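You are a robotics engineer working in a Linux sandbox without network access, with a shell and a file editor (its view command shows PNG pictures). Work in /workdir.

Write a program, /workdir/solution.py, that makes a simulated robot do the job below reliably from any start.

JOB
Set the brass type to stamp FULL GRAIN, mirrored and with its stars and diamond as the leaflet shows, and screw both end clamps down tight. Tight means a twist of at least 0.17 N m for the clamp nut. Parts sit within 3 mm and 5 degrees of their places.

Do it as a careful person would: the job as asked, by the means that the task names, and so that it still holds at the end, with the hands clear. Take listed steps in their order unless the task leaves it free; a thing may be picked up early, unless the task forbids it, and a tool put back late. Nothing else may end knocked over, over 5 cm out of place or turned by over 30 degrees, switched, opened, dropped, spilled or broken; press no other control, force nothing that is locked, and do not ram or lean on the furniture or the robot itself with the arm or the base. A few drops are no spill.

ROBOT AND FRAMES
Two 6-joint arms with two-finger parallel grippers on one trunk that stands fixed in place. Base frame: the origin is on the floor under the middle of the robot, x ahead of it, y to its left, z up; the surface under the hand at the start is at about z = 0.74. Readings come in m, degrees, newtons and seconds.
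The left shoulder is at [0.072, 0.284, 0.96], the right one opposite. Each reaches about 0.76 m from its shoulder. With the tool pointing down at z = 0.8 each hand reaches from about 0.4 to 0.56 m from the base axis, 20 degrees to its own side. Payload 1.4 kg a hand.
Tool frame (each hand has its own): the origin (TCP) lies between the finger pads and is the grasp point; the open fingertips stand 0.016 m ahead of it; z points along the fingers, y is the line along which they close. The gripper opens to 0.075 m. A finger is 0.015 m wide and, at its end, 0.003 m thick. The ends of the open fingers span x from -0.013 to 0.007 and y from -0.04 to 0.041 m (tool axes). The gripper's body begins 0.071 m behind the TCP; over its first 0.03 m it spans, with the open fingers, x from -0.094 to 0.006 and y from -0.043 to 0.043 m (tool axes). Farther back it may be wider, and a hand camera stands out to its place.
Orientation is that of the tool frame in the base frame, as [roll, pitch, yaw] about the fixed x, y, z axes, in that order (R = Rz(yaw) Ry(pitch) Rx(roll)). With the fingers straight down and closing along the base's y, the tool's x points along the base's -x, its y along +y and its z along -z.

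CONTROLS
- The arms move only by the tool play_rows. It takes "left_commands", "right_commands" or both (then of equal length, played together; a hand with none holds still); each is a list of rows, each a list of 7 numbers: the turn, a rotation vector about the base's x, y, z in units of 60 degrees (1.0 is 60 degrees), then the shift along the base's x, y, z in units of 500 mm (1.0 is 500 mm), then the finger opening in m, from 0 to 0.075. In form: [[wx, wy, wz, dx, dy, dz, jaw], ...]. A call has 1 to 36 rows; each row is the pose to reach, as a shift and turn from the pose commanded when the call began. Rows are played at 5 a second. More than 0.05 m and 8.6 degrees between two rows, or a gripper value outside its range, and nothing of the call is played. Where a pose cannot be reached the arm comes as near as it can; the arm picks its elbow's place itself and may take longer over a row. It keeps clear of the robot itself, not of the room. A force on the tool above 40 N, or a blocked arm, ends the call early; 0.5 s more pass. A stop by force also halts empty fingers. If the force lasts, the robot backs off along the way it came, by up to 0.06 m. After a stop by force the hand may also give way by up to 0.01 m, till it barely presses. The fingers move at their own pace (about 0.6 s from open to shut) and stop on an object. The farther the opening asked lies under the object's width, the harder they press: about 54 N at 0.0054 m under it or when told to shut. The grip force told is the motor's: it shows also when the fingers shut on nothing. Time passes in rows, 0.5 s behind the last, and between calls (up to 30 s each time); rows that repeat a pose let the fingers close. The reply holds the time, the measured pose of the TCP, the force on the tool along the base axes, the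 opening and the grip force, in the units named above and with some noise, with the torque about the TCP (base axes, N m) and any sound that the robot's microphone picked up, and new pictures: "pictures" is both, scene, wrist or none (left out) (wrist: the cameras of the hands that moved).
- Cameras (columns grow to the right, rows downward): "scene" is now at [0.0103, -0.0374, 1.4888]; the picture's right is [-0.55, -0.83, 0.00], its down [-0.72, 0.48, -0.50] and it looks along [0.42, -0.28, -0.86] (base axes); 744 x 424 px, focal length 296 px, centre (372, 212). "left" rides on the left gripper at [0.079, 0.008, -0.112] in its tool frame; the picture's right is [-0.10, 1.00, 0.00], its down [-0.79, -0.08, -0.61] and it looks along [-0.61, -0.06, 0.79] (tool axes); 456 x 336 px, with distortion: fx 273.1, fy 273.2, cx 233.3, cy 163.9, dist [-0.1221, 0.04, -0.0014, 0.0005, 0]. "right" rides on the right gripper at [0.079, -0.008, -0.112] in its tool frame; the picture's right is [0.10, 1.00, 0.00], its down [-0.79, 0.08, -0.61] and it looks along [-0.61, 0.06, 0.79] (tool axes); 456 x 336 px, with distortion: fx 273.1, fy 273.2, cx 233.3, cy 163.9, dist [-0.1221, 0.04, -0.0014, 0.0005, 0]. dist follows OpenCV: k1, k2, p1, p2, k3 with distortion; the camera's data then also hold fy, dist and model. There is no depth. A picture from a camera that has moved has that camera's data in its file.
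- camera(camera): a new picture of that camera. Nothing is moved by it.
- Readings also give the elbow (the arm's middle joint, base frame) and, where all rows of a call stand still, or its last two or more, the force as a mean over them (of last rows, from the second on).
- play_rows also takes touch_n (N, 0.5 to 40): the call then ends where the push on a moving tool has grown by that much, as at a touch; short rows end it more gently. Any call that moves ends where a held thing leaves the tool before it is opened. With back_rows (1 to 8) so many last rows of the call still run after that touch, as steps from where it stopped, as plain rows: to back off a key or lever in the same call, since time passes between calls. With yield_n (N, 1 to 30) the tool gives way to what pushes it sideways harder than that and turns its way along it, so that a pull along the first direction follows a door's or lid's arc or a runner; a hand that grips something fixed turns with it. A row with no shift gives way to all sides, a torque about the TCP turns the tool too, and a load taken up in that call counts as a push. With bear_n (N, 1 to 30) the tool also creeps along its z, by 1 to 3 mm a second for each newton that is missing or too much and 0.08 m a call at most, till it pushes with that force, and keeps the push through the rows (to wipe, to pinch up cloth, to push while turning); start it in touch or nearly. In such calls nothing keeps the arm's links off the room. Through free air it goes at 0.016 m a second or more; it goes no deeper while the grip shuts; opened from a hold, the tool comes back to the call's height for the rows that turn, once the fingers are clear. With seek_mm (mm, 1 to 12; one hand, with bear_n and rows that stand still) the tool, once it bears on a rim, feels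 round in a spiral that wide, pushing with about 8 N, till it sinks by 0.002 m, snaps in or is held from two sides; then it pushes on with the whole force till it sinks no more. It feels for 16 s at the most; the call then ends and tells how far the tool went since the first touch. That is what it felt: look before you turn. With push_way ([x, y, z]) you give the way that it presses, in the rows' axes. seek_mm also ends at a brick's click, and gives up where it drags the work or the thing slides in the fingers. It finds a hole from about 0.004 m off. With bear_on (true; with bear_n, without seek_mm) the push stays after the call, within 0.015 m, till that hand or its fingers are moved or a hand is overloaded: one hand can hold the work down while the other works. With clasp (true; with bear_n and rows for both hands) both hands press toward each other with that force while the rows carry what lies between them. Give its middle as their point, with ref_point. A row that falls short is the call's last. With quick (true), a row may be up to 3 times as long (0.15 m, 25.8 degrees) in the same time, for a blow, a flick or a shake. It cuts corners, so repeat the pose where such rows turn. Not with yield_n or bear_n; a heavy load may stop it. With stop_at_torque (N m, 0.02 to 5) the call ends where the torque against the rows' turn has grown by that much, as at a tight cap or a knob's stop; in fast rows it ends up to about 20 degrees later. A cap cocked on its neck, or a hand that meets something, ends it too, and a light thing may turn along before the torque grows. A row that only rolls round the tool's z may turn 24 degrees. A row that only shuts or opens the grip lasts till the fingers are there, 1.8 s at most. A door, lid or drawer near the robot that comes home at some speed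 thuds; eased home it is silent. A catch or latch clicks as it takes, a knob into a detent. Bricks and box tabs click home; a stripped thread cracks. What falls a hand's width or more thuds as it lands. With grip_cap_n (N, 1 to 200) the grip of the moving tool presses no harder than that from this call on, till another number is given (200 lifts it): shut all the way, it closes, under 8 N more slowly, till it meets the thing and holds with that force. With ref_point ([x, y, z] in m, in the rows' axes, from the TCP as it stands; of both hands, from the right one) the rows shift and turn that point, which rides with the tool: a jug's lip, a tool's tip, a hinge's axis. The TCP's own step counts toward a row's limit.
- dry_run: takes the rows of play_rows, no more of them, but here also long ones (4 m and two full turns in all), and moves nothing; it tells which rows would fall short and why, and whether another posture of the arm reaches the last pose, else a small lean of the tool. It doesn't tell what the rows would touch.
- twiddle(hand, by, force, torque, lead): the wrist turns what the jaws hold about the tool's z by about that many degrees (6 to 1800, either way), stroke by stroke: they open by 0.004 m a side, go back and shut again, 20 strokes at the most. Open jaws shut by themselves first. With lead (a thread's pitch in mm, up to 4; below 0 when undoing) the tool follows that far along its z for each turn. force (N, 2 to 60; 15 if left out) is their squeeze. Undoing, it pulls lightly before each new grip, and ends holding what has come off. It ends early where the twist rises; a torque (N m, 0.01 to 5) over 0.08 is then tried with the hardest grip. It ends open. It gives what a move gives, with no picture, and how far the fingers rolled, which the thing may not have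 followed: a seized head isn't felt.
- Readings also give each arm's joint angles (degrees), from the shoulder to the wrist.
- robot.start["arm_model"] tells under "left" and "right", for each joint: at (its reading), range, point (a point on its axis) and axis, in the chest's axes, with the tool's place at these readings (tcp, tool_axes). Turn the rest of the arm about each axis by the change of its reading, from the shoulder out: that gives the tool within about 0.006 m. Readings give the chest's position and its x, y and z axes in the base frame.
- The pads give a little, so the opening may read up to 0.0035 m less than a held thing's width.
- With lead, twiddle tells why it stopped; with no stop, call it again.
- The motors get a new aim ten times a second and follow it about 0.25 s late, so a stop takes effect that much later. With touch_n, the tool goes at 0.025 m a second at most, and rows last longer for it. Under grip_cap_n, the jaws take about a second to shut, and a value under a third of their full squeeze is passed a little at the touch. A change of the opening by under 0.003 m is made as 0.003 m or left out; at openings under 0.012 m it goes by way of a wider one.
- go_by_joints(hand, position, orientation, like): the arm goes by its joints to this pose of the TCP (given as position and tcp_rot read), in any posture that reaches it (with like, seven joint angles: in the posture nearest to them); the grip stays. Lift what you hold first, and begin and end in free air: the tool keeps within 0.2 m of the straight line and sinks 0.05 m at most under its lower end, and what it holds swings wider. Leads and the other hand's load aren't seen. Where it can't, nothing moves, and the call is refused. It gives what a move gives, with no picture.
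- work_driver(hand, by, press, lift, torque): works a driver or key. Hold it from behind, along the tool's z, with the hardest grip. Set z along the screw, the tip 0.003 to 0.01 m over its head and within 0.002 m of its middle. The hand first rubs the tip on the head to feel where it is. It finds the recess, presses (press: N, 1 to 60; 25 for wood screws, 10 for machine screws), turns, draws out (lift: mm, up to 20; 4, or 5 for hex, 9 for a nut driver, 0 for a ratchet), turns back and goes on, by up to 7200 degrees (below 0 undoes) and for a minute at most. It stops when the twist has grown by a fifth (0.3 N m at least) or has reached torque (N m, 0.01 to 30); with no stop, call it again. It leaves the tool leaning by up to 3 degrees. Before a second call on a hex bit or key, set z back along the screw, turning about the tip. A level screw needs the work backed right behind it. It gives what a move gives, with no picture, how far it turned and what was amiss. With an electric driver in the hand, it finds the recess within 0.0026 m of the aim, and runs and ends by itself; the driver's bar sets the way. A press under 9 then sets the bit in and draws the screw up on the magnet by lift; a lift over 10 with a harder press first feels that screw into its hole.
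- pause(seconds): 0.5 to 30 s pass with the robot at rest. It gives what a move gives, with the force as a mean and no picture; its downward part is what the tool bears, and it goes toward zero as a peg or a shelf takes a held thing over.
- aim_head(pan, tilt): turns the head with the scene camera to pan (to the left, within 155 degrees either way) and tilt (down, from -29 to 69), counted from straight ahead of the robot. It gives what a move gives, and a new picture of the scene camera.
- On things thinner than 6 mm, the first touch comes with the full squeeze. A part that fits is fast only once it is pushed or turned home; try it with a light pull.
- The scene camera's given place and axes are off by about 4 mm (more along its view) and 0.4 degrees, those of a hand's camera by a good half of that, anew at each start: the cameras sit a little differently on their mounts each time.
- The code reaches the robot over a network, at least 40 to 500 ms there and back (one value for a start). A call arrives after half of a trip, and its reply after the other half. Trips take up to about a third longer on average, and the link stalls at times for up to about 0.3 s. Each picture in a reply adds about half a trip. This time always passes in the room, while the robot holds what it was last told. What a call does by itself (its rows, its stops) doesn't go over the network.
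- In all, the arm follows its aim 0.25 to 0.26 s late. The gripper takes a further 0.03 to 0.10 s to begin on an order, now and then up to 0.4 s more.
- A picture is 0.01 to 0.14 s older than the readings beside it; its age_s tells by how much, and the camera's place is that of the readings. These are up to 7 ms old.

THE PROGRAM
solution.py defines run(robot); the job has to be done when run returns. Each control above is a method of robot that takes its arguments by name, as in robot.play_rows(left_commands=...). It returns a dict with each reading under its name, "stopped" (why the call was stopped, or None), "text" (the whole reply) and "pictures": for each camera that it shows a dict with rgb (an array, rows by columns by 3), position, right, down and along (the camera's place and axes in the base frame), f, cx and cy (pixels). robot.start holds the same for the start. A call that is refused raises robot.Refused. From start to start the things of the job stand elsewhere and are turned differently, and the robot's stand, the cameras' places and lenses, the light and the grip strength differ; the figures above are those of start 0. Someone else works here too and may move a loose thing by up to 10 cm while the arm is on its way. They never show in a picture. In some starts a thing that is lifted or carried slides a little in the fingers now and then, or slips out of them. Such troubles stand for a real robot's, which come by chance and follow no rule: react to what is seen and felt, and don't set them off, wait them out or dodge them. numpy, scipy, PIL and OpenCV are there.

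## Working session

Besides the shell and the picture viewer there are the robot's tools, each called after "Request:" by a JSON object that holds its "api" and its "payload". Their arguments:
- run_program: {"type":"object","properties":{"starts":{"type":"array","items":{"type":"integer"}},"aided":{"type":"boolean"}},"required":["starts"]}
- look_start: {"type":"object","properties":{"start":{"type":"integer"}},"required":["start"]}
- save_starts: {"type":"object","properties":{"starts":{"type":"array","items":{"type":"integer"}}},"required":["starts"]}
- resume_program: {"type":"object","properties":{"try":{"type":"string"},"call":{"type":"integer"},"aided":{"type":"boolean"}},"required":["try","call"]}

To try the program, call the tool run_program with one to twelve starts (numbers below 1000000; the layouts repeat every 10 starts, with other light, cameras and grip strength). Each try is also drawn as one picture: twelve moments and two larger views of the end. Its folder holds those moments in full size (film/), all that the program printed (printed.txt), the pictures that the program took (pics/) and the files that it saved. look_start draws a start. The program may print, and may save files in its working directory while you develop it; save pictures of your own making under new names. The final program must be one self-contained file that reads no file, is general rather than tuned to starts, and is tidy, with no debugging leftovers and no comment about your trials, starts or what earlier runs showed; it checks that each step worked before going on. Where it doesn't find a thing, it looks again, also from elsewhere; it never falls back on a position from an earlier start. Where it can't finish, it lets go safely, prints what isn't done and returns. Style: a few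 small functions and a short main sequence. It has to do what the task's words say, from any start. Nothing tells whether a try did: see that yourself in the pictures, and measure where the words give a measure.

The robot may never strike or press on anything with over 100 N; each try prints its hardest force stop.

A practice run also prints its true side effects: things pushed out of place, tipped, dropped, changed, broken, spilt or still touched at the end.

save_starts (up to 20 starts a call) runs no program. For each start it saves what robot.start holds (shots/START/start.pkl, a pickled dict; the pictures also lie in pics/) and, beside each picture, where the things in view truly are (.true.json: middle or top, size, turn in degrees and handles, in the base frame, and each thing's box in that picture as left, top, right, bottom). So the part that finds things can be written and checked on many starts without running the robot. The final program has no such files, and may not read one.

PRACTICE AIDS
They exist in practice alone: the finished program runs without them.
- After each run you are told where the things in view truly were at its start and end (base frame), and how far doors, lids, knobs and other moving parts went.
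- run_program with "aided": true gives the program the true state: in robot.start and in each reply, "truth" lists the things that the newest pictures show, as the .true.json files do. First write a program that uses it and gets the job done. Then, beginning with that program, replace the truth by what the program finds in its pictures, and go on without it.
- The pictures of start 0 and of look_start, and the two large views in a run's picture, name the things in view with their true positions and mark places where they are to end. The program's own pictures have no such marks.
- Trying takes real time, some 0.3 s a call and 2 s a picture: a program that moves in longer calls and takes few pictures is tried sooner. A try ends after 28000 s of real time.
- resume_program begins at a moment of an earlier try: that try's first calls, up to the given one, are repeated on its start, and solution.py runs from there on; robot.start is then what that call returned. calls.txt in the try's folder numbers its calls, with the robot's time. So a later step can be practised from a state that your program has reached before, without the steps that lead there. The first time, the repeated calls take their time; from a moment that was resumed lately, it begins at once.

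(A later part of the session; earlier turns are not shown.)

Request:
{"api": "run_program", "payload": {"starts": [6056,6060,6104,6033,6014,6045,6051,6009,6027,6108]}}

```text
start 6056: the program ran to its end; ended at 2403 s after 898 calls; force stops 0; side effects: none; picture: runs/077_start6056/film.png
truly, at the start (base frame, m): star type middle [0.617, 0.022, 0.752], turned 5.0 degrees; letter f type middle [0.567, -0.01, 0.752], turned 24.0 degrees; letter u type middle [0.617, -0.244, 0.752], turned 112.0 degrees; letter l type middle [0.541, 0.094, 0.752], turned 119.0 degrees; letter l type middle [0.39, 0.083, 0.752], turned 138.0 degrees; diamond type middle [0.532, 0.18, 0.752], turned 112.0 degrees; letter g type middle [0.386, -0.068, 0.752], turned -100.0 degrees; letter r type middle [0.624, -0.142, 0.752], turned -31.0 degrees; letter a type middle [0.512, -0.093, 0.752], turned -153.0 degrees; letter i type middle [0.72, -0.214, 0.752], turned -80.0 degrees; letter n type middle [0.25, -0.224, 0.752], turned -4.0 degrees; star type middle [0.366, -0.349, 0.752], turned 36.0 degrees; end clamp middle [0.369, 0.193, 0.757], turned -89.0 degrees; end clamp middle [0.625, -0.044, 0.757], turned 97.0 degrees; clamp nut middle [0.379, -0.018, 0.751], turned 162.0 degrees; clamp nut middle [0.522, 0.237, 0.751], turned 141.0 degrees
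truly, at the end (base frame, m): star type middle [0.47, 0.103, 0.786], turned 90.0 degrees; letter f type middle [0.47, -0.029, 0.786], turned -90.0 degrees; letter u type middle [0.47, -0.015, 0.786], turned -90.0 degrees; letter l type middle [0.47, 0.012, 0.786], turned -90.0 degrees; letter l type middle [0.47, -0.002, 0.786], turned -90.0 degrees; diamond type middle [0.47, 0.023, 0.786], turned 90.0 degrees; letter g type middle [0.47, 0.035, 0.786], turned -90.0 degrees; letter r type middle [0.47, 0.05, 0.786], turned -90.0 degrees; letter a type middle [0.47, 0.066, 0.786], turned -90.0 degrees; letter i type middle [0.47, 0.078, 0.786], turned 90.0 degrees; letter n type middle [0.47, 0.089, 0.786], turned 90.0 degrees; star type middle [0.47, -0.042, 0.786], turned 90.0 degrees; end clamp middle [0.47, -0.075, 0.769], turned -90.0 degrees; end clamp middle [0.47, 0.134, 0.769], turned 90.0 degrees; clamp nut middle [0.47, -0.088, 0.769], turned 59.0 degrees; clamp nut middle [0.47, 0.147, 0.769], turned -140.0 degrees

start 6060: the program ran to its end; ended at 1846 s after 867 calls; force stops 0; side effects: none; picture: runs/077_start6060/film.png
truly, at the start (base frame, m): letter f type middle [0.455, -0.358, 0.752], turned -21.0 degrees; letter u type middle [0.447, -0.411, 0.752], turned 26.0 degrees; letter l type middle [0.528, -0.453, 0.752], turned 178.0 degrees; diamond type middle [0.567, -0.426, 0.752], turned 19.0 degrees; letter g type middle [0.512, -0.384, 0.752], turned 122.0 degrees; letter r type middle [0.284, -0.656, 0.752], turned 58.0 degrees; letter a type middle [0.45, -0.192, 0.752], turned -11.0 degrees; letter i type middle [0.541, -0.32, 0.752], turned 4.0 degrees; letter n type middle [0.305, -0.292, 0.752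], turned 91.0 degrees; star type middle [0.391, -0.585, 0.752], turned 142.0 degrees; end clamp middle [0.519, -0.038, 0.757], turned 89.0 degrees; end clamp middle [0.606, -0.112, 0.757], turned 107.0 degrees; clamp nut middle [0.602, -0.238, 0.751], turned 23.0 degrees; clamp nut middle [0.563, -0.283, 0.751], turned 113.0 degrees; letter o type middle [0.25, -0.44, 0.761], turned -135.0 degrees; type board middle [0.272, -0.506, 0.746], turned -135.0 degrees
truly, at the end (base frame, m): star type middle [0.476, -0.259, 0.786], turned -135.0 degrees; letter f type middle [0.383, -0.353, 0.786], turned -135.0 degrees; letter u type middle [0.392, -0.344, 0.786], turned -135.0 degrees; letter l type middle [0.401, -0.334, 0.786], turned -135.0 degrees; letter l type middle [0.411, -0.325, 0.786], turned -135.0 degrees; diamond type middle [0.418, -0.317, 0.786], turned 45.0 degrees; letter g type middle [0.427, -0.308, 0.786], turned -134.0 degrees; letter r type middle [0.438, -0.298, 0.786], turned -134.0 degrees; letter a type middle [0.449, -0.286, 0.786], turned -134.0 degrees; letter i type middle [0.458, -0.277, 0.786], turned 45.0 degrees; letter n type middle [0.466, -0.269, 0.786], turned -135.0 degrees; star type middle [0.374, -0.362, 0.786], turned -135.0 degrees; end clamp middle [0.498, -0.237, 0.769], turned 45.0 degrees; end clamp middle [0.35, -0.386, 0.769], turned -136.0 degrees; clamp nut middle [0.507, -0.228, 0.769], turned 53.0 degrees; clamp nut middle [0.341, -0.394, 0.769], turned -31.0 degrees

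start 6104: the program ran to its end; ended at 1758 s after 813 calls; force stops 0; side effects: none; picture: runs/077_start6104/film.png
truly, at the start (base frame, m): star type middle [0.085, -0.542, 0.752], turned 28.0 degrees; letter u type middle [0.354, -0.408, 0.752], turned -67.0 degrees; letter l type middle [0.354, -0.194, 0.752], turned -22.0 degrees; letter l type middle [0.243, -0.213, 0.752], turned 112.0 degrees; diamond type middle [0.359, -0.516, 0.752], turned 163.0 degrees; letter g type middle [0.428, -0.475, 0.752], turned 60.0 degrees; letter r type middle [0.564, -0.356, 0.752], turned -86.0 degrees; letter a type middle [0.284, -0.299, 0.752], turned -139.0 degrees; letter i type middle [0.231, -0.33, 0.752], turned 40.0 degrees; star type middle [0.223, -0.166, 0.752], turned 174.0 degrees; end clamp middle [0.656, -0.111, 0.757], turned 43.0 degrees; end clamp middle [0.445, -0.354, 0.757], turned -3.0 degrees; clamp nut middle [0.5, -0.294, 0.751], turned -175.0 degrees; clamp nut middle [0.51, -0.098, 0.751], turned 47.0 degrees; letter e type middle [0.28, -0.485, 0.761], turned -133.0 degrees; letter t type middle [0.259, -0.508, 0.761], turned -133.0 degrees
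truly, at the end (base frame, m): star type middle [0.441, -0.224, 0.786], turned -135.0 degrees; letter f type middle [0.346, -0.318, 0.786], turned -135.0 degrees; letter u type middle [0.356, -0.309, 0.786], turned -135.0 degrees; letter l type middle [0.375, -0.29, 0.786], turned -135.0 degrees; letter l type middle [0.366, -0.299, 0.786], turned -135.0 degrees; diamond type middle [0.383, -0.282, 0.786], turned -135.0 degrees; letter g type middle [0.392, -0.273, 0.786], turned -135.0 degrees; letter r type middle [0.403, -0.262, 0.786], turned -135.0 degrees; letter a type middle [0.414, -0.25, 0.786], turned -135.0 degrees; letter i type middle [0.423, -0.242, 0.786], turned 45.0 degrees; letter n type middle [0.43, -0.234, 0.786], turned 45.0 degrees; star type middle [0.337, -0.328, 0.786], turned -135.0 degrees; end clamp middle [0.463, -0.202, 0.769], turned 45.0 degrees; end clamp middle [0.314, -0.35, 0.769], turned -135.0 degrees; clamp nut middle [0.306, -0.359, 0.769], turned 37.0 degrees; clamp nut middle [0.472, -0.193, 0.769], turned 76.0 degrees

start 6033: the program ran to its end; ended at 2139 s after 954 calls; force stops 0; side effects: none; picture: runs/077_start6033/film.png
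truly, at the start (base frame, m): star type middle [0.611, 0.107, 0.752], turned -45.0 degrees; letter f type middle [0.353, -0.252, 0.752], turned 140.0 degrees; letter u type middle [0.353, -0.18, 0.752], turned 128.0 degrees; letter l type middle [0.416, 0.015, 0.752], turned 135.0 degrees; letter l type middle [0.597, 0.032, 0.752], turned -156.0 degrees; diamond type middle [0.493, -0.338, 0.752], turned -80.0 degrees; letter g type middle [0.336, -0.067, 0.752], turned 25.0 degrees; letter r type middle [0.567, -0.033, 0.752], turned 8.0 degrees; letter a type middle [0.694, -0.236, 0.752], turned -83.0 degrees; letter i type middle [0.672, -0.297, 0.752], turned 120.0 degrees; letter n type middle [0.695, -0.074, 0.752], turned 55.0 degrees; star type middle [0.646, -0.003, 0.752], turned 96.0 degrees; end clamp middle [0.466, 0.336, 0.757], turned -126.0 degrees; end clamp middle [0.429, 0.173, 0.757], turned -151.0 degrees; clamp nut middle [0.449, 0.067, 0.751], turned -95.0 degrees; clamp nut middle [0.465, 0.253, 0.751], turned 9.0 degrees
truly, at the end (base frame, m): star type middle [0.52, 0.102, 0.786], turned -91.0 degrees; letter f type middle [0.52, -0.029, 0.786], turned -90.0 degrees; letter u type middle [0.52, -0.016, 0.786], turned -90.0 degrees; letter l type middle [0.52, 0.011, 0.786], turned -90.0 degrees; letter l type middle [0.52, -0.002, 0.786], turned -90.0 degrees; letter g type middle [0.52, 0.034, 0.786], turned -90.0 degrees; letter r type middle [0.52, 0.049, 0.786], turned -90.0 degrees; letter a type middle [0.52, 0.065, 0.786], turned -90.0 degrees; letter i type middle [0.52, 0.077, 0.786], turned -90.0 degrees; letter n type middle [0.52, 0.089, 0.786], turned 90.0 degrees; star type middle [0.52, -0.042, 0.786], turned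 90.0 degrees; end clamp middle [0.52, 0.135, 0.769], turned 90.0 degrees; end clamp middle [0.52, -0.075, 0.769], turned -91.0 degrees; clamp nut middle [0.52, -0.088, 0.769], turned -159.0 degrees; clamp nut middle [0.52, 0.147, 0.769], turned 81.0 degrees; painted tab middle [0.482, 0.438, 0.757], turned -85.0 degrees

start 6014: the program ran to its end; ended at 1951 s after 787 calls; force stops 0; side effects: none; picture: runs/077_start6014/film.png
truly, at the start (base frame, m): letter f type middle [0.215, -0.695, 0.752], turned -15.0 degrees; letter u type middle [0.354, -0.408, 0.752], turned -67.0 degrees; letter l type middle [0.354, -0.194, 0.752], turned -22.0 degrees; letter l type middle [0.243, -0.213, 0.752], turned 112.0 degrees; diamond type middle [0.359, -0.516, 0.752], turned 163.0 degrees; letter g type middle [0.428, -0.475, 0.752], turned 60.0 degrees; letter r type middle [0.564, -0.356, 0.752], turned -86.0 degrees; letter a type middle [0.284, -0.299, 0.752], turned -139.0 degrees; letter i type middle [0.231, -0.33, 0.752], turned 40.0 degrees; letter n type middle [0.143, -0.543, 0.752], turned -17.0 degrees; star type middle [0.223, -0.166, 0.752], turned 174.0 degrees; end clamp middle [0.656, -0.111, 0.757], turned 43.0 degrees; end clamp middle [0.445, -0.354, 0.757], turned -3.0 degrees; clamp nut middle [0.5, -0.294, 0.751], turned -175.0 degrees; clamp nut middle [0.51, -0.098, 0.751], turned 47.0 degrees; letter t type middle [0.259, -0.508, 0.761], turned -133.0 degrees
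truly, at the end (base frame, m): star type middle [0.337, -0.327, 0.786], turned -135.0 degrees; letter f type middle [0.346, -0.318, 0.786], turned -134.0 degrees; letter u type middle [0.356, -0.309, 0.786], turned -135.0 degrees; letter l type middle [0.376, -0.29, 0.786], turned -135.0 degrees; letter l type middle [0.366, -0.299, 0.786], turned -135.0 degrees; diamond type middle [0.383, -0.282, 0.786], turned -135.0 degrees; letter g type middle [0.392, -0.272, 0.786], turned -135.0 degrees; letter r type middle [0.403, -0.262, 0.786], turned -135.0 degrees; letter a type middle [0.414, -0.25, 0.786], turned -135.0 degrees; letter i type middle [0.423, -0.242, 0.786], turned 45.0 degrees; letter n type middle [0.43, -0.234, 0.786], turned -135.0 degrees; star type middle [0.44, -0.225, 0.786], turned -135.0 degrees; end clamp middle [0.464, -0.202, 0.769], turned 45.0 degrees; end clamp middle [0.314, -0.35, 0.769], turned -135.0 degrees; clamp nut middle [0.306, -0.359, 0.769], turned 17.0 degrees; clamp nut middle [0.472, -0.193, 0.769], turned 76.0 degrees

start 6045: the program ran to its end; ended at 2065 s after 863 calls; force stops 0; side effects: none; picture: runs/077_start6045/film.png
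truly, at the start (base frame, m): star type middle [0.73, -0.314, 0.752], turned 74.0 degrees; letter f type middle [0.618, -0.285, 0.752], turned -20.0 degrees; letter u type middle [0.27, -0.109, 0.752], turned 11.0 degrees; letter l type middle [0.354, -0.109, 0.752], turned 88.0 degrees; letter l type middle [0.544, -0.336, 0.752], turned -155.0 degrees; diamond type middle [0.389, -0.007, 0.752], turned 54.0 degrees; letter g type middle [0.547, 0.012, 0.752], turned -124.0 degrees; letter r type middle [0.619, 0.003, 0.752], turned 175.0 degrees; letter a type middle [0.4, -0.073, 0.752], turned -89.0 degrees; letter i type middle [0.364, -0.229, 0.752], turned 123.0 degrees; letter n type middle [0.374, -0.281, 0.752], turned 146.0 degrees; star type middle [0.623, -0.237, 0.752], turned 78.0 degrees; end clamp middle [0.463, 0.262, 0.757], turned 162.0 degrees; end clamp middle [0.591, 0.08, 0.757], turned -66.0 degrees; clamp nut middle [0.393, 0.079, 0.751], turned -24.0 degrees; clamp nut middle [0.318, -0.032, 0.751], turned 54.0 degrees
truly, at the end (base frame, m): star type middle [0.47, 0.103, 0.786], turned -90.0 degrees; letter f type middle [0.47, -0.03, 0.786], turned -89.0 degrees; letter u type middle [0.47, -0.017, 0.786], turned -89.0 degrees; letter l type middle [0.47, -0.003, 0.786], turned -89.0 degrees; letter l type middle [0.47, 0.01, 0.786], turned -89.0 degrees; diamond type middle [0.47, 0.021, 0.786], turned 91.0 degrees; letter g type middle [0.47, 0.033, 0.786], turned -89.0 degrees; letter r type middle [0.47, 0.048, 0.786], turned -89.0 degrees; letter a type middle [0.47, 0.064, 0.786], turned -89.0 degrees; letter i type middle [0.47, 0.076, 0.786], turned 90.0 degrees; letter n type middle [0.47, 0.089, 0.786], turned -90.0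 degrees; star type middle [0.47, -0.043, 0.786], turned 91.0 degrees; end clamp middle [0.47, 0.135, 0.769], turned 91.0 degrees; end clamp middle [0.47, -0.076, 0.769], turned -90.0 degrees; clamp nut middle [0.47, 0.147, 0.769], turned 52.0 degrees; clamp nut middle [0.47, -0.088, 0.769], turned -52.0 degrees

start 6051: the program ran to its end; ended at 1941 s after 871 calls; force stops 0; side effects: none; picture: runs/077_start6051/film.png
truly, at the start (base frame, m): star type middle [0.559, 0.121, 0.752], turned 118.0 degrees; letter f type middle [0.428, -0.053, 0.752], turned 165.0 degrees; letter u type middle [0.369, -0.027, 0.752], turned -67.0 degrees; letter l type middle [0.479, -0.405, 0.752], turned 83.0 degrees; letter l type middle [0.624, -0.21, 0.752], turned 116.0 degrees; diamond type middle [0.603, -0.175, 0.752], turned 95.0 degrees; letter g type middle [0.409, -0.403, 0.752], turned -113.0 degrees; letter r type middle [0.388, 0.117, 0.752], turned 91.0 degrees; letter a type middle [0.37, 0.048, 0.752], turned -52.0 degrees; letter i type middle [0.281, -0.154, 0.752], turned 62.0 degrees; letter n type middle [0.571, 0.009, 0.752], turned 63.0 degrees; star type middle [0.551, -0.079, 0.752], turned 126.0 degrees; end clamp middle [0.36, 0.261, 0.757], turned -14.0 degrees; end clamp middle [0.625, -0.045, 0.757], turned -169.0 degrees; clamp nut middle [0.448, 0.222, 0.751], turned -60.0 degrees; clamp nut middle [0.626, -0.124, 0.751], turned -42.0 degrees
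truly, at the end (base frame, m): star type middle [0.47, 0.103, 0.786], turned 90.0 degrees; letter f type middle [0.47, -0.029, 0.786], turned -90.0 degrees; letter u type middle [0.47, -0.015, 0.786], turned -90.0 degrees; letter l type middle [0.47, -0.001, 0.786], turned -90.0 degrees; letter l type middle [0.47, 0.012, 0.786], turned -90.0 degrees; diamond type middle [0.47, 0.023, 0.786], turned 90.0 degrees; letter g type middle [0.47, 0.035, 0.786], turned -90.0 degrees; letter r type middle [0.47, 0.05, 0.786], turned -90.0 degrees; letter a type middle [0.47, 0.066, 0.786], turned -90.0 degrees; letter i type middle [0.47, 0.078, 0.786], turned 90.0 degrees; letter n type middle [0.47, 0.089, 0.786], turned 90.0 degrees; star type middle [0.47, -0.041, 0.786], turned 90.0 degrees; end clamp middle [0.47, 0.135, 0.769], turned 90.0 degrees; end clamp middle [0.47, -0.076, 0.769], turned -91.0 degrees; clamp nut middle [0.47, 0.147, 0.769], turned 17.0 degrees; clamp nut middle [0.47, -0.088, 0.769], turned -150.0 degrees

start 6009: the program ran to its end; ended at 2374 s after 1034 calls; force stops 0; side effects: none; picture: runs/077_start6009/film.png
truly, at the start (base frame, m): star type middle [0.613, -0.129, 0.752], turned 134.0 degrees; letter f type middle [0.381, -0.212, 0.752], turned -94.0 degrees; letter l type middle [0.354, -0.114, 0.752], turned -10.0 degrees; letter l type middle [0.538, -0.357, 0.752], turned -114.0 degrees; diamond type middle [0.621, 0.113, 0.752], turned 149.0 degrees; letter g type middle [0.572, 0.042, 0.752], turned -166.0 degrees; letter r type middle [0.636, -0.18, 0.752], turned -79.0 degrees; letter a type middle [0.333, -0.014, 0.752], turned -124.0 degrees; letter i type middle [0.49, -0.348, 0.752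], turned 121.0 degrees; letter n type middle [0.546, -0.057, 0.752], turned 66.0 degrees; star type middle [0.616, -0.318, 0.752], turned -19.0 degrees; end clamp middle [0.427, 0.336, 0.757], turned -90.0 degrees; end clamp middle [0.505, 0.272, 0.757], turned -61.0 degrees; clamp nut middle [0.596, 0.179, 0.751], turned -20.0 degrees; clamp nut middle [0.398, 0.14, 0.751], turned -130.0 degrees; letter o type middle [0.438, -0.184, 0.761], turned -90.0 degrees
truly, at the end (base frame, m): star type middle [0.47, 0.102, 0.786], turned -90.0 degrees; letter f type middle [0.47, -0.03, 0.786], turned -90.0 degrees; letter u type middle [0.47, -0.017, 0.786], turned -90.0 degrees; letter l type middle [0.47, 0.01, 0.786], turned -90.0 degrees; letter l type middle [0.47, -0.003, 0.786], turned -90.0 degrees; diamond type middle [0.47, 0.022, 0.786], turned 90.0 degrees; letter g type middle [0.47, 0.035, 0.786], turned -90.0 degrees; letter r type middle [0.47, 0.05, 0.786], turned -90.0 degrees; letter a type middle [0.47, 0.066, 0.786], turned -90.0 degrees; letter i type middle [0.47, 0.078, 0.786], turned -90.0 degrees; letter n type middle [0.47, 0.089, 0.786], turned 90.0 degrees; star type middle [0.47, -0.043, 0.786], turned 90.0 degrees; end clamp middle [0.47, 0.135, 0.769], turned 90.0 degrees; end clamp middle [0.469, -0.075, 0.769], turned -90.0 degrees; clamp nut middle [0.47, 0.147, 0.769], turned -20.0 degrees; clamp nut middle [0.47, -0.088, 0.769], turned -124.0 degrees

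start 6027: the program ran to its end; ended at 2187 s after 940 calls; force stops 0; side effects: none; picture: runs/077_start6027/film.png
truly, at the start (base frame, m): star type middle [0.594, -0.141, 0.752], turned -39.0 degrees; letter f type middle [0.64, -0.09, 0.752], turned 145.0 degrees; letter u type middle [0.345, -0.205, 0.752], turned 112.0 degrees; letter l type middle [0.612, 0.055, 0.752], turned 159.0 degrees; letter l type middle [0.382, 0.011, 0.752], turned 171.0 degrees; diamond type middle [0.532, -0.013, 0.752], turned -3.0 degrees; letter g type middle [0.531, -0.163, 0.752], turned -172.0 degrees; letter r type middle [0.331, -0.087, 0.752], turned -87.0 degrees; letter a type middle [0.482, -0.142, 0.752], turned 73.0 degrees; letter i type middle [0.33, -0.167, 0.752], turned -115.0 degrees; letter n type middle [0.31, 0.011, 0.752], turned 154.0 degrees; star type middle [0.409, -0.104, 0.752], turned -111.0 degrees; end clamp middle [0.504, 0.288, 0.757], turned 83.0 degrees; end clamp middle [0.584, 0.118, 0.757], turned -163.0 degrees; clamp nut middle [0.275, 0.117, 0.751], turned 62.0 degrees; clamp nut middle [0.553, 0.22, 0.751], turned -44.0 degrees
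truly, at the end (base frame, m): star type middle [0.47, -0.043, 0.786], turned 90.0 degrees; letter f type middle [0.47, -0.03, 0.786], turned -90.0 degrees; letter u type middle [0.47, -0.017, 0.786], turned -90.0 degrees; letter l type middle [0.47, -0.003, 0.786], turned -90.0 degrees; letter l type middle [0.47, 0.01, 0.786], turned -90.0 degrees; diamond type middle [0.47, 0.021, 0.786], turned -90.0 degrees; letter g type middle [0.47, 0.034, 0.786], turned -91.0 degrees; letter r type middle [0.47, 0.049, 0.786], turned -91.0 degrees; letter a type middle [0.47, 0.065, 0.786], turned -91.0 degrees; letter i type middle [0.47, 0.078, 0.786], turned -91.0 degrees; letter n type middle [0.47, 0.089, 0.786], turned 90.0 degrees; star type middle [0.47, 0.103, 0.786], turned -90.0 degrees; end clamp middle [0.47, 0.135, 0.769], turned 90.0 degrees; end clamp middle [0.47, -0.076, 0.769], turned -89.0 degrees; clamp nut middle [0.47, -0.088, 0.769], turned -14.0 degrees; clamp nut middle [0.47, 0.147, 0.769], turned 33.0 degrees

start 6108: the program ran to its end; ended at 2080 s after 931 calls; force stops 0; side effects: none; picture: runs/077_start6108/film.png
truly, at the start (base frame, m): star type middle [0.644, -0.081, 0.752], turned -28.0 degrees; letter f type middle [0.389, -0.01, 0.752], turned 156.0 degrees; letter u type middle [0.534, -0.035, 0.752], turned 103.0 degrees; letter l type middle [0.566, 0.192, 0.752], turned 153.0 degrees; letter l type middle [0.73, -0.244, 0.752], turned 118.0 degrees; diamond type middle [0.374, -0.223, 0.752], turned 24.0 degrees; letter g type middle [0.565, 0.009, 0.752], turned 46.0 degrees; letter r type middle [0.512, -0.39, 0.752], turned 53.0 degrees; letter a type middle [0.67, -0.124, 0.752], turned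 -3.0 degrees; letter i type middle [0.378, -0.356, 0.752], turned -178.0 degrees; letter n type middle [0.584, -0.324, 0.752], turned -143.0 degrees; star type middle [0.339, -0.111, 0.752], turned -118.0 degrees; end clamp middle [0.365, -0.053, 0.757], turned 10.0 degrees; end clamp middle [0.57, 0.082, 0.757], turned 68.0 degrees; clamp nut middle [0.628, 0.078, 0.751], turned -68.0 degrees; clamp nut middle [0.395, 0.052, 0.751], turned -172.0 degrees
truly, at the end (base frame, m): star type middle [0.47, 0.103, 0.786], turned 90.0 degrees; letter f type middle [0.47, -0.029, 0.786], turned -90.0 degrees; letter u type middle [0.47, -0.016, 0.786], turned -90.0 degrees; letter l type middle [0.47, -0.002, 0.786], turned -90.0 degrees; letter l type middle [0.47, 0.011, 0.786], turned -90.0 degrees; diamond type middle [0.47, 0.022, 0.786], turned 91.0 degrees; letter g type middle [0.47, 0.035, 0.786], turned -90.0 degrees; letter r type middle [0.47, 0.051, 0.786], turned -90.0 degrees; letter a type middle [0.47, 0.067, 0.786], turned -90.0 degrees; letter i type middle [0.47, 0.079, 0.786], turned -90.0 degrees; letter n type middle [0.47, 0.09, 0.786], turned -90.0 degrees; star type middle [0.47, -0.043, 0.786], turned -90.0 degrees; end clamp middle [0.47, -0.075, 0.769], turned -90.0 degrees; end clamp middle [0.47, 0.134, 0.769], turned 90.0 degrees; clamp nut middle [0.47, -0.088, 0.769], turned -176.0 degrees; clamp nut middle [0.47, 0.147, 0.769], turned -106.0 degrees
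```

```bash
cd /workdir && cat ov.sh && ./ov.sh 077 150 18
```

```text
#!/bin/bash
# ov.sh run : short overview
for d in /workdir/runs/$1*; do echo "== $d"; grep -h 'TROUBLE\|FALLEN\|slid \|HOPELESS\|FINISHED\|TIGHT\|PROOF\|Error' $d/out.txt | grep -v 'torque\|twist' | cut -c1-${2:-130} | head -${3:-25}; done
== /workdir/runs/077_start6009
[156] TROUBLE Trouble('the part slipped out of the fingers')
[313] TROUBLE Trouble('the part slipped out of the fingers')
[327] FALLEN A 0.9604618 [392.58  75.97 748.  ] [-1.  0.  0.] -8.615871069211297
[338] TROUBLE Trouble('the part slipped out of the fingers')
[354] FALLEN A 0.9511322 [311.7  -23.53 748.  ] [1. 0. 0.] -65.49131619321726
[458] TROUBLE Trouble('the star is not where it was')
[463] TROUBLE Trouble('the star is not where it was')
[644] TROUBLE Trouble('the part slipped out of the fingers')
[725] TROUBLE Trouble('the nut is not where it was')
[868] TIGHT 0.4 18.0
[1007] TIGHT 0.26 18.0
[1030] PROOF [] [0.8, 0.7, 0.9, 0.8, 0.7, -0.2, -0.4, -0.2, 0.0, 0.4, -0.0, 0.6, 0.0, 0.0, 0.2, 0.3]
[1030] FINISHED
== /workdir/runs/077_start6014
[62] TROUBLE Trouble('the fingers missed the star')
[632] TIGHT 0.47 18.0
[761] TIGHT 0.25 18.0
[783] PROOF [] [0.2, 0.2, 0.5, 0.5, -0.2, 0.2, -0.6, -0.1, 0.1, 0.3, 0.3, -0.0, 0.0, 0.0, 0.3, -0.3]
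[783] FINISHED
== /workdir/runs/077_start6027
[115] TROUBLE Trouble('the part slipped out of the fingers')
[128] FALLEN U 0.9635021 [ 376.08 -209.97  750.  ] [0. 1. 0.] 100.48596703597089
[162] FALLEN U 0.95114666 [374.74 -35.91 750.  ] [0. 1. 0.] 13.47596862173125
[220] TROUBLE Trouble('the part slipped out of the fingers')
[235] FALLEN L 0.9344994 [400.13  37.72 750.  ] [0. 1. 0.] 161.1591487027986
[762] TIGHT 0.49 18.0
[779] TROUBLE Trouble('the part slipped out of the fingers')
[913] TIGHT 0.5 18.0
[936] PROOF [] [0.7, 0.4, 0.6, 0.7, 0.6, 0.9, 0.8, 0.9, 1.2, 0.8, 0.4, 0.2, 0.0, -0.0, 0.4, -0.0]
[936] FINISHED
== /workdir/runs/077_start6033
[60] FALLEN N 0.9620916 [698.33 -79.9  740.  ] [0. 0. 1.] -128.1819748866446
[334] TROUBLE Trouble('the part slipped out of the fingers')
[347] FALLEN A 0.9682394 [ 675.68 -169.16  748.  ] [-1.  0.  0.] 99.6929120847603
[380] FALLEN A 0.97679174 [418.92   9.29 748.  ] [-1.  0.  0.] 3.0854141144450513
[502] TROUBLE Trouble('the part slipped out of the fingers')
[516] FALLEN N 0.94130325 [336.79   1.63 747.  ] [-1.  0.  0.] 59.45703007941558
[787] TIGHT 0.5 18.0
[933] TIGHT 0.33 18.0
[950] PROOF [] [-0.2, 0.1, 0.3, -0.1, 0.1, 0.2, 0.4, 0.5, 0.9, 0.6, 0.3, 0.1, 0.0, 0.0, 0.0, -0.2]
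[950] FINISHED
== /workdir/runs/077_start6045
[116] TROUBLE Trouble('the F is not where it was')
[703] TIGHT 0.28 18.0
[834] TIGHT 0.31 18.0
[859] PROOF [] [1.0, 0.2, 0.5, 0.3, 0.5, 1.0, 0.9, 1.1, 1.4, 1.6, -0.0, 0.1, -0.0, 0.0, 0.5, -0.4]
[859] FINISHED
== /workdir/runs/077_start6051
[708] TIGHT 0.25 18.0
[843] TIGHT 0.26 18.0
[867] PROOF [] [-0.5, -0.8, -1.3, -1.3, -1.4, -0.9, -1.0, -0.9, -0.6, -0.2, -0.4, 0.5, -0.0, -0.0, 0.3, -0.2]
[867] FINISHED
== /workdir/runs/077_start6056
[45] FALLEN clamp 0.25712305 [624.66 -65.13 754.31] [0.95 0.07 0.3 ] -100.36634109909137
[733] TIGHT 0.33 18.0
[869] TIGHT 0.27 18.0
[894] PROOF [] [-0.4, -0.8, -0.9, -1.0, -1.0, -0.8, -0.9, -0.5, -0.4, -0.4, -0.8, -0.0, -0.0, 0.0, 0.3, -0.1]
[894] FINISHED
== /workdir/runs/077_start6060
[694] TIGHT 0.31 18.0
[841] TIGHT 0.46 18.0
[863] PROOF [] [-0.4, 0.0, 0.4, 0.0, 0.4, 0.3, 0.3, 0.7, 0.9, -0.5, -0.2, -0.7, -0.0, 0.0, 0.2, -0.1]
[863] FINISHED
== /workdir/runs/077_start6104
[613] TIGHT 0.3 18.0
[626] TROUBLE Trouble('the nut is not where it was')
[638] TROUBLE Trouble('the nut is not where it was')
[766] TROUBLE Trouble('stopped in row 8 (right hand): the held thing left the tool; the commanded pose is now the measured one')
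[787] TIGHT 0.25 18.0
[809] PROOF [] [1.0, 1.0, 0.9, 0.4, 0.3, 0.8, -0.4, 0.0, 0.4, 0.8, 0.5, -0.8, 0.0, 0.0, 0.3, -0.0]
[809] FINISHED
== /workdir/runs/077_start6108
[123] TROUBLE Trouble('the U is not where it was')
[145] FALLEN L 0.89917916 [ 729.46 -243.96  740.  ] [0. 0. 1.] 119.99948325010384
[752] TIGHT 0.33 18.0
[884] TROUBLE Trouble('stopped in row 8 (left hand): the held thing left the tool; the commanded pose is now the measured one')
[908] TIGHT 0.36 18.0
[927] PROOF [] [0.8, -0.3, -0.4, -0.5, -0.3, -0.3, -1.1, -1.0, -0.6, -0.2, -0.6, -0.1, -0.0, -0.0, 0.2, -0.1]
[927] FINISHED
```

```bash
cd /workdir && cat src/d_arm.py src/e_find.py src/f_bench.py src/f_fallen.py
```

```text
# ---------------------------------------------------------------- arms

SLACK = [.5, .5, .4, .12, .12, .12]  # What the error model leaves over at one pose.


def read_pose(reply, side):
    m = shift(*np.multiply(reply[side + '_position'], 1000))
    m[:3, :3] = Rotation.from_euler('xyz', reply[side + '_tcp_rot'], degrees=True).as_matrix()
    return m


def camera_pose(picture):
    m = shift(*np.multiply(picture['position'], 1000))
    m[:3, :3] = Rotation.from_matrix(np.c_[picture['right'], picture['down'], picture['along']]).as_matrix()
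    return m


class ArmModel:
    """Tells where an arm's tool and camera truly are, given what its motors read."""

    def __init__(self, belief, side):
        self.belief, self.side, sign = belief, side, 1 if side == 'left' else -1
        self.root = shift(60, 300 * sign, 960)
        self.nominal_mount = shift(79.5, 7.8 * sign, -111.7) @ spin(2, 90 + 5.6 * sign) @ spin(0, -37.7)
        self.root_slots = belief.add([6, 6, 6, .6, .6, .6], [0, 0, 0, 0, -.75, 0])
        self.joint_slots = belief.add([2, 2, 2, 2.5, 3, 4])
        self.sag_slots = belief.add([0, .15, .2, .3, .5, 0], [0, 0, 0, .5, .8, 0])
        self.tool_slots = belief.add([.7, .7, .7, .3, .3, .3])
        self.slack_slots = belief.add(SLACK)
        self.mount_slots = belief.add([2.2, 1.8, 2.5, .25, .25, .25])
        self.slots = np.arange(self.root_slots[0], self.mount_slots[-1] + 1)
        self.usual = belief.x[self.slots], np.sqrt(belief.cov[self.slots, self.slots])

    def forget(self):
        """Drops what has been learnt about the joints."""
        mean, sigma = self.usual
        self.belief.forget(self.slots[:-6], 0, sigma[:-6])
        self.belief.x[self.slots[:-6]] = mean[:-6]

    def loads(self, q):
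        """The torques of the arm's own weight on its joints."""
        frames = chain(self.root, q)
        spots = [frame[..., :3, 3] for frame in frames]
        masses = [(1.3, (spots[1] + spots[2]) / 2), (1.0, (spots[2] + spots[3]) / 2), (.7, spots[4]),
                  (.8, (frames[6] @ shift(-40, 0, -80))[..., :3, 3])]
        torques = np.zeros_like(q)
        for k in range(1, 5):
            moment = sum(np.cross(at - spots[k], (0, 0, -.0098 * mass)) for mass, at in masses[k - 1:])
            torques[..., k] = (moment * frames[k][..., :3, AXES[k]]).sum(-1)
        return torques

    def truth(self, reading):
        """The true pose of the tool at this reading, as a function of the estimates."""
        q = joints(self.root, reading)
        loads = self.loads(q)

        def tool(x):
            bent = q + x[self.joint_slots] + x[self.sag_slots] * loads
            end = chain(nudged(self.root, x[self.root_slots]), bent)[-1] @ nudged(np.eye(4), x[self.tool_slots])
            return nudged(end, x[self.slack_slots])
        return tool

    def angles(self, tool):
        """What the joints read when the tool truly is at one or many poses."""
        x = self.belief.x
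        bent = joints(nudged(self.root, x[self.root_slots]), tool @ inv(nudged(np.eye(4), x[self.tool_slots])))
        q = bent - x[self.joint_slots]
        return q - x[self.sag_slots] * self.loads(q)

    def reading_for(self, tool):
        reading = chain(self.root, self.angles(tool))[-1]
        return reading @ inv(self.truth(reading)(self.belief.x)) @ tool

    def over(self, tool, rise):
        """The pose so much higher; where the joints don't allow that, the arm swings up from its shoulder."""
        if leeway(self.angles(shift(z=rise) @ tool)) > 0:
            return shift(z=rise) @ tool
        shoulder = self.root @ spin(2, self.angles(tool)[0]) @ LINKS[0]
        return shoulder @ spin(1, -np.degrees(rise / norm((tool - shoulder)[:2, 3]))) @ inv(shoulder) @ tool

    def mount(self, x):
        return nudged(self.nominal_mount, x[self.mount_slots])

    def view(self, picture, reading, opening):
        """The picture of the hand's camera, with the gripper masked out."""
        tool = self.truth(reading)
        view = View(self.belief, picture, lambda x: tool(x) @ self.mount(x), self.slots, self)
        view.free[view.cover([(fingers(opening), inv(self.mount(self.belief.x)))], 3)] = 0
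        view.free[240:] = 0
        return view
# ---------------------------------------------------------------- finding things

def locate(view, thing, others, needed=.52):
    """Fits a thing to the picture and updates the belief. Tells how well: False if not at all, None if hidden."""
    belief, slots = thing.belief, np.r_[view.slots, thing.slots]
    before = belief.x.copy()
    noise = [.08, .08, 3, 3, 3, .1] if thing.name == 'nut' else [.08, .08, .2, .1, .1, .1]  # Glare blurs a nut's size.
    for _ in range(3):
        prior, gain = belief.spread(lambda x: view.relative(thing, x), slots, noise)
        found = fit(view, thing.shape, view.relative(thing, belief.x), prior, view.bodies(others, thing))
        if found is None or found.share < needed:
            belief.x = before
            return found and False
        *_, change, cov = found
        belief.x = belief.x + gain @ change
        if norm(change) < 6:
            break
    belief.cov = belief.cov - gain @ (prior - cov) @ gain.T
    return found.share


def locate_held(view, part, others):
    """Fits a held part to the picture; unless that goes well, also lower down, as it may have slid between the pads."""
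    belief, x, cov = part.belief, part.belief.x, part.belief.cov
    down = -(view.eye(x) @ inv(view.arm.mount(x)))[2, :3] * (1, 0, 1)
    best = locate(view, part, others), belief.x, belief.cov
    for depth in 0, 8, 16:
        if best[0] is None or best[0] > .7:
            break
        belief.x, belief.cov = x.copy(), cov.copy()
        belief.x[part.own[:3]] += depth * down
        part.loosen([[*3 * down, 0, 0, 0], [1, 0, 0, 0, 0, 0], [0, 0, 0, 0, 1, 0]])
        if share := locate(view, part, others, max(.6, best[0] + .15)):
            log('SLID', part.name, depth, best[0], share, belief.x[part.own] - x[part.own])
            best = share, belief.x, belief.cov
    share, belief.x, belief.cov = best
    return share


def clamp_is_home(view, clamp, things):
    """Whether a clamp hides the foot of the last type, but not its head; None if the picture doesn't tell."""
    points = box([-27.5], range(-7, 8, 2), (24, 26, 28, 40, 41.5, 43))
    rays, high = apply(view.relative(clamp, clamp.belief.x), points), points[:, 2] > 34
    bare, clamped = (cast(view.bodies(things, skip), rays)[1] == BRASS for skip in (clamp, None))
    telling = view.shows(view.pixels(rays)) & bare & (clamped == high)
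    brass = sample(view.features, view.pixels(rays))[:, 0] < -.5
    head, foot = brass[telling & high], brass[telling & ~high]
    if min(len(head), len(foot)) > 6:
        log('HOME', len(head), len(foot), head.mean().round(2), foot.mean().round(2))
        return head.mean() > .6 and foot.mean() < .4


def paint(view, shape, place):
    """The features that a shape at this pose would show, and the pixel at which that patch begins."""
    solids = [(apply(place, solid), stuff) for solid, stuff in zip(shape.solids, shape.stuff)]
    solids.sort(key=lambda solid: -norm(solid[0].mean(0)))
    outlines = [(cv2.convexHull(np.float32(view.pixels(points)))[:, 0], stuff) for points, stuff in solids]
    for outline, z, stuff, _ in shape.marks:
        if (place[:3, 2] @ place[:3, 3] + z < 0) == (z > shape.middle[2]):
            outlines.append((view.pixels(apply(place, np.c_[outline, np.full(len(outline), z)])), stuff))
    corners = np.clip(np.vstack([outline for outline, _ in outlines]), -200, 900)
    low = np.floor(corners.min(0)) - 2
    size = np.int32(corners.max(0) - low + 4)[::-1]
    stuffs = np.zeros(size * 2, np.uint8)
    for outline, stuff in outlines:
        fill(stuffs, (outline - low) * 2 + .5, int(stuff))
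    return cv2.GaussianBlur(LOOKS[stuffs], (0, 0), 2)[::2, ::2], low


def best_guesses(view, features, guesses, reach):
    """Slides each guess (name, pose on the table) to where it looks most like the picture; best first."""
    rated, pad, back = [], 300, inv(view.eye(view.belief.x))
    features = cv2.copyMakeBorder(features, pad, pad + 400, pad, pad + 400, cv2.BORDER_CONSTANT)
    for name, place in guesses:
        patch, low = paint(view, SHAPES[name], back @ place)
        u, v = np.int32(low) + pad - reach
        window = features[v:v + len(patch) + 2 * reach, u:u + patch.shape[1] + 2 * reach]
        match = cv2.matchTemplate(window, patch, cv2.TM_CCORR) - np.square(patch).sum() / 2
        _, score, _, offset = cv2.minMaxLoc(match)
        rated.append((score, name, place, np.subtract(offset, reach)))
    for score, name, place, offset in sorted(rated, key=lambda guess: -guess[0]):
        middle = apply(place, SHAPES[name].middle)
        moved = view.ground(view.pixels(apply(back, middle[None])) + offset, middle[2] - TABLE_Z)[0]
        yield score, name, shift(*(moved - middle)) @ place


def candidates(view, features, spot, warm, size, others):
    """Scores, names and poses of the parts that fit a patch of some size, resting at a spot."""
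    back = inv(view.eye(view.belief.x))
    along = np.kron(np.eye(2), back[:3, :3])
    prior = along @ np.diag(np.square([1.5, 1.5, .7, .3, .3, 7])) @ along.T
    cool = [[(name, up)] for name, up in POSTURES if not (view.dazzled and 'nut' in name)]
    for postures in [[(name, (0, 0, 1)) for name in TYPES]] if warm else cool:
        guesses = [(name, spot @ spin(2, yaw) @ SHAPES[name].laid(up))
                   for name, up in postures for yaw in range(0, PERIOD[name], 15)]
        for _, name, place in itertools.islice(best_guesses(view, features, guesses, size // 3 + 2), 4 if warm else 2):
            found = fit(view, SHAPES[name], back @ place, prior, view.bodies(others))
            if found and found.share > .58 and (found.sign > 0 or not warm):
                moved = inv(back) @ nudged(back @ place, found.change)
                likeness, *_ = next(best_guesses(view, features, [(name, moved)], 0))
                score = likeness if warm else found.share + .03 * place[2, 2]
                yield score, name, nudged(place, between(place, moved) * (1, 1, 0, 0, 0, PERIOD[name] > 15))


def blobs(view, features):
    """Patches that are warmer or cooler than the table: place, whether warm, and size in pixels."""
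    eye = view.eye(view.belief.x)[:3, 3]
    for warm, mask in (True, features[..., 0] < -.8), (False, features[..., 0] > .45):
        _, _, stats, middles = cv2.connectedComponentsWithStats(opened(np.uint8(mask), 3))
        for (*_, width, height, area), point in zip(stats[1:], view.ground(middles, 15)[1:]):
            if 80 < area * (norm(point - eye) / view.focal[0]) ** 2 < 5000:
                yield point, warm, max(width, height)

# ---------------------------------------------------------------- the table

class Relief:
    """How high the things stand at each spot of the table, all widened by a margin."""

    def __init__(self, things, margin, floor=0, x=None):
        self.height = np.full((3600, 2400), floor, np.uint8)
        solids = [apply(thing.at(x), solid) for thing in things if not thing.arm for solid in thing.shape.solids]
        for points in sorted(solids, key=lambda points: points[:, 2].max()):
            top = int(np.clip(round(points[:, 2].max() - TABLE_Z), floor, 255))
            fill(self.height, cv2.convexHull(np.float32(self.cells(points))), top, 2 * margin)

    @staticmethod
    def cells(points):
        return (points[..., :2] + (200, 900)) * 2

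    def room(self, poses, points):
        """For each pose of these points, how far they stay above everything."""
        points = apply(poses, points)
        cells = np.clip(self.cells(points) + .5, 0, (2399, 3599)).astype(int)
        return (points[..., 2] - TABLE_Z - self.height[cells[..., 1], cells[..., 0]]).min(-1)


def unexplained(view, things):
    """The features of a picture, less those that are due to these things."""
    bodies = view.bodies(things)
    warm, cool = (view.cover([body for body in bodies if body[0].shows(tint)], 3) for tint in (-1, 1))
    features = view.brass_among(view.cover([body for body in bodies if PLANK in body[0].stuff], 5))
    return features * (view.free & ~np.where(features[..., 0] < 0, warm, cool))[..., None]


class Bench:
    """The things that have been found, and the spots that are worth a look."""

    def __init__(self):
        self.belief, self.holder, self.hints, self.patches = Belief(), None, [], []
        self.things = [Thing(self.belief, 'chest', shift(z=TABLE_Z), [0] * 6)]

    def named(self, name):
        return [thing for thing in self.things if thing.name == name]

    def missing(self):
        return {name for name in PARTS if len(self.named(name)) < PARTS.count(name)}

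    def lose(self, part):
        """Forgets a part, all but the spot where to look for it."""
        if part in self.things:
            self.things.remove(part)
        self.hints.insert(0, np.r_[(part.arm.tool @ part.at() if part.arm else part.at())[:2, 3], TABLE_Z + 15])

    def loosen_row(self):
        """Allows for the types in the holder having been pushed along."""
        for thing in self.things:
            if thing.base and thing.name in TYPES:
                thing.loosen([[1, 0, 0, 0, 0, 0]])

    def inside(self, points):
        """Whether points lie in the work area round the holder."""
        across, away = np.moveaxis(apply(inv(self.holder.at()), points)[..., :2], -1, 0)
        return (abs(across - 80) < 460) & (abs(away - 40) < 360)

    def on_board(self, points, margin=0):
        points = apply(inv(self.named('board')[0].at()), points)
        return (abs(points[..., :2]) < BOARD.max(0)[:2] + margin).all(-1)

    def overview(self, picture):
        """Tells whether the scene camera shows holder, board and leaflet, and notes where the parts seem to be."""
        slots, eye = self.belief.add([4, 4, 6, .4, .4, .4]), camera_pose(picture)
        view = View(self.belief, picture, lambda x: nudged(eye, x[slots]), slots)
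        view.balance(view.pixels(apply(inv(eye), box(range(250, 650, 20), range(-400, 400, 20), [TABLE_Z]))))
        if not self.holder:
            places = box((380, 500), range(-420, 421, 140), range(-150, -29, 10))
            self.holder = self.find_large(view, 'holder', shift(z=TABLE_Z), places)
            if not self.holder:
                return False
            self.things.append(Thing(self.belief, 'surroundings', self.holder.at(), [0] * 6))
        for name, places in (('board', box((-270, 270), (-80, 40), (-10, 0, 10))),
                             ('leaflet', box((-60, 60), (180, 270), range(-10, 11, 4)))):
            if not self.named(name) and not self.find_large(view, name, self.holder.at(), places):
                return False
        patches = [point for point, _, _ in blobs(view, unexplained(view, self.things)) if self.inside(point)]
        self.hints = sorted(patches, key=lambda point: point[1])
        return True

    def doubt_everything(self):
        """Forgets the types of which there seem to be too many, and notes the whole table as worth a look."""
        surplus = [thing for name in TYPES if len(self.named(name)) > PARTS.count(name) for thing in self.named(name)]
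        for thing in surplus:
            if not thing.base and not self.on_board(thing.at()[:3, 3]):
                self.lose(thing)
        spots = box(range(-320, 461, 40), range(-240, 301, 40), [15])
        spots = apply(self.holder.at(), spots[np.argsort(norm(spots - (100, 0, 0), axis=1))])
        bare = Relief(self.things, 0).room(np.eye(4), spots[:, None]) > 0
        self.hints += list(spots[bare | self.on_board(spots)])

    def find_large(self, view, name, frame, places):
        """Looks for a large thing round these places (x, y, heading) of a frame."""
        features = unexplained(view, self.things)
        if name != 'board':
            features -= cv2.blur(features, (41, 41))
        lean = spin(0, 58 if name == 'leaflet' else 0)
        guesses = [(name, frame @ shift(x, y) @ spin(2, yaw) @ lean) for x, y, yaw in places]
        for _, _, place in itertools.islice(best_guesses(view, features, guesses, 25), 6):
            thing = Thing(self.belief, name, place, [15, 15, .1, .05, .05, 6])
            if locate(view, thing, self.things, .5):
                self.things.append(thing)
                return thing

    def visible(self, view, points, skip=None, within=330):
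        """Which of these points a picture shows from close by."""
        points = apply(inv(view.eye(self.belief.x)), points)
        clear = cast(view.bodies(self.things, skip), points)[0] > .98
        return clear & view.shows(view.pixels(points)) & (norm(points, axis=1) < within)

    def in_view(self, view, thing):
        """The share of a thing's upper edges that the picture shows."""
        points = apply(thing.at(), thing.shape.at)
        framed = view.shows(view.pixels(apply(inv(view.eye(self.belief.x)), points))).mean()
        return min(framed, self.visible(view, points[points[:, 2] >= np.median(points[:, 2])], thing).mean())

    def observe(self, view):
        """Brings all that is known up to date with a picture of a hand's camera."""
        pixels = np.mgrid[8:450:10, 8:240:10].T.reshape(-1, 2) * 1.0
        bare = np.isinf(cast(view.bodies(self.things), view.rays(pixels))[0]) & self.inside(view.ground(pixels, 0))
        view.balance(pixels[bare] if view.shows(pixels[bare]).sum() > 20 else pixels)
        if not view.arm.calibrated:
            self.holder.seen = locate(view, self.holder, self.things, .72)
            return
        eye, doubted = view.eye(self.belief.x)[:3, 3], []
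        for thing in sorted(self.things, key=lambda thing: (thing.name != 'holder', norm(thing.at()[:3, 3] - eye))):
            thing.seen = None
            if thing.arm is view.arm:
                thing.seen = locate_held(view, thing, self.things)
            elif thing.name == 'clamp' and thing.base:
                thing.seen = clamp_is_home(view, thing, self.things)
            elif thing is self.holder or thing.name == 'board':
                thing.seen = locate(view, thing, self.things)
            elif thing.name in (*TYPES, *PARTS) and not thing.arm and (share := self.in_view(view, thing)) > .5:
                thing.seen = locate(view, thing, self.things)
                clearer = 1.15 * thing.clarity < min(view.clarity(thing.at()[:3, 3]), 1.4)
                if share > .9 and not thing.base and (not thing.seen or clearer):
                    doubted.append(thing)
        self.discover(view, doubted)
        self.update_hints(view)

    def update_hints(self, view):
        """Drops the spots that a picture shows well, and adds the patches in it that nothing explains."""
        self.patches = [(point, warm) for point, warm, _ in blobs(view, unexplained(view, self.things))
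                        if self.inside(point) and view.clarity(point) > .4]
        unseen = [spot for spot in self.hints if view.clarity(spot) < .9
                  or not self.visible(view, spot + box((-18, 18), (-18, 18), [15])).all()]
        parts = [apply(part.at(), part.shape.middle) for part in self.things if part.name in PARTS and not part.arm]
        self.hints = [spot for spot in [point for point, _ in self.patches] + unseen if far(spot, parts)]

    def discover(self, view, doubted):
        """Adds the parts that are new in a picture, and drops doubted ones that are plainly gone."""
        for thing in doubted:
            middle = view.pixels(apply(view.relative(thing, self.belief.x), thing.shape.at))
            if np.mean(sample(view.features, middle)[:, 0] * np.sign(LOOKS[thing.shape.stuff[0], 0])) < .1:
                self.things.remove(thing)
        tried = []
        while True:
            sure = [thing for thing in self.things if thing not in doubted]
            features = unexplained(view, sure)
            new = [blob for blob in blobs(view, features) if self.inside(blob[0])
                   and view.clarity(blob[0]) > .7 and all(norm(blob[0] - old) > 4 for old in tried)]
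            if not new:
                return
            for point, warm, size in new:
                tried.append(point)
                part = self.identify(view, features, point, warm, size, sure)
                if part:
                    same = [old for old in doubted if old in self.things and norm((old.at() - part.at())[:2, 3]) < 15]
                    if same:
                        vars(same[0]).update(vars(part))
                        doubted.remove(same[0])
                    else:
                        self.things.append(part)
                    break

    def identify(self, view, features, point, warm, size, others):
        """The part that a patch shows, if any."""
        level = GROOVE if self.on_board(point, -8) else 0
        fitted = list(candidates(view, features, shift(*point[:2], level), warm, size, others))
        if not fitted:
            return None
        _, name, place = max(fitted, key=lambda one: one[0])
        sigma = [8, 8, .1 + level / 5, .05, .05, 8 * (PERIOD[name] > 15)]
        part, points = Thing(self.belief, name.split()[-1], place, sigma, SHAPES[name]), apply(place, SHAPES[name].at)
        gap = min(other.shape.distance(apply(inv(other.at()), points)).min() for other in others if not other.arm)
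        plausible = gap > -3 - level / 5 and self.inside(place[:3, 3]) and self.in_view(view, part) > .9
        if plausible and locate(view, part, others, .7):
            part.seen, part.clarity = True, view.clarity(point)
            return part

# ---------------------------------------------------------------- fallen parts

Sight = namedtuple('Sight', 'view eye tinted bodies')  # A picture as it was understood when it was taken.


def is_warm(name):
    return name in TYPES


def sight(bench, view, warm):
    tint = unexplained(view, bench.things)[..., 0]
    tinted = np.float32(tint < -.8 if warm else tint > .35)
    return Sight(view, view.eye(bench.belief.x), tinted, view.bodies(bench.things))


def triangulate(sights, spot):
    """The point near a spot that has the tint in the most pictures, and in how many."""
    points = box(spot[0] + np.arange(-45, 46, 3), spot[1] + np.arange(-45, 46, 3), TABLE_Z + np.arange(4, 70, 3))
    votes = sum(sample(cv2.GaussianBlur(tinted, (0, 0), 6), view.pixels(apply(inv(eye), points)))
                for view, eye, tinted, _ in sights)
    return points[votes.argmax()], votes.max()


def silhouette(seen, shape, middle):
    """Rays round a point, with +1 for those that have the part's tint and -1 for those that plainly lack it."""
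    view, eye, tinted, bodies = seen
    centre = apply(inv(eye), middle)
    steps = np.linspace(-1, 1, 30) * (shape.radius + 5)
    rays = (centre + box(steps, steps, [0])) / centre[2]
    depth, stuff = cast(bodies, rays)
    pixels = view.pixels(rays)
    unlike = (LOOKS[stuff, 0] * LOOKS[shape.stuff[0], 0] <= 0) & (stuff != UNKNOWN)
    clear = view.shows(pixels) & (depth > centre[2]) & unlike
    return eye[:3, 3], rays[clear] @ eye[:3, :3].T, 2 * sample(tinted, pixels)[clear] - 1


def fit_silhouettes(sights, shape, middle):
    """The pose in which a shape best covers the tinted pixels of all pictures, and how well, from 0 to 1."""
    outlines, chance = [silhouette(seen, shape, middle) for seen in sights], np.random.default_rng(0)

    def cover(place):
        place = place @ shift(*-shape.middle)
        return sum(marks @ np.isfinite(shape.hits(apply(inv(place), eye), rays @ place[:3, :3]).min(1))
                   for eye, rays, marks in outlines)

    places = [pose(middle, turn) for turn in Rotation.random(600, chance).as_rotvec(degrees=True)]
    for step in np.geomspace(3, .25, 10):
        best = sorted(places, key=cover)[-int(4 + 8 * step):]
        changes = chance.normal(size=(200, 6)) * step * (1, 1, 1, 4, 4, 4)
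        places = best + list(map(nudged, itertools.cycle(best), changes))
    place = max(places, key=cover)
    return place @ shift(*-shape.middle), cover(place) / (1 + sum(marks[marks > 0].sum() for *_, marks in outlines))


def agreement(sights, shape, place):
    """How well the edges of a type at this pose, and its sign where that faces a camera, agree with the pictures."""
    total = 4 * (tilt(place) < 150)  # A type seldom comes to rest on its sign.
    for view, eye, _, bodies in sights:
        found = fine_fit(view, shape, inv(eye) @ place, np.diag(np.square([.7, .7, .7, 2, 2, 2])), bodies, np.zeros(6))
        facing = unit(eye[:3, 3] - place[:3, 3]) @ place[:3, 2]
        total += found.sign * np.clip(4 * facing - 1.4, 0, 1) + 20 * found.share
    return total


def fallen_pose(sights, name, middle):
    """How well a part that lies anyhow round a point fits the pictures, and its pose."""
    shape = SHAPES[name]
    place, cover = fit_silhouettes(sights, shape, middle)
    if is_warm(name):
        turns = Rotation.create_group('O').as_rotvec(degrees=True)
        place = max((place @ pose(shape.middle, turn) @ shift(*-shape.middle) for turn in turns),
                    key=lambda one: agreement(sights, shape, one))
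    if name == 'nut':
        place = place @ spin(2, heading(inv(place) @ spin(1, -90)))
    flat = shape.resting(place)
    flat = shift(*apply(place, shape.middle)[:2]) @ spin(2, heading(place @ inv(flat))) @ flat
    lean = between(place @ shift(*shape.middle), flat @ shift(*shape.middle))
    return cover, flat if norm(lean[:3]) < 3 and norm(lean[3:]) < 13 else place
```

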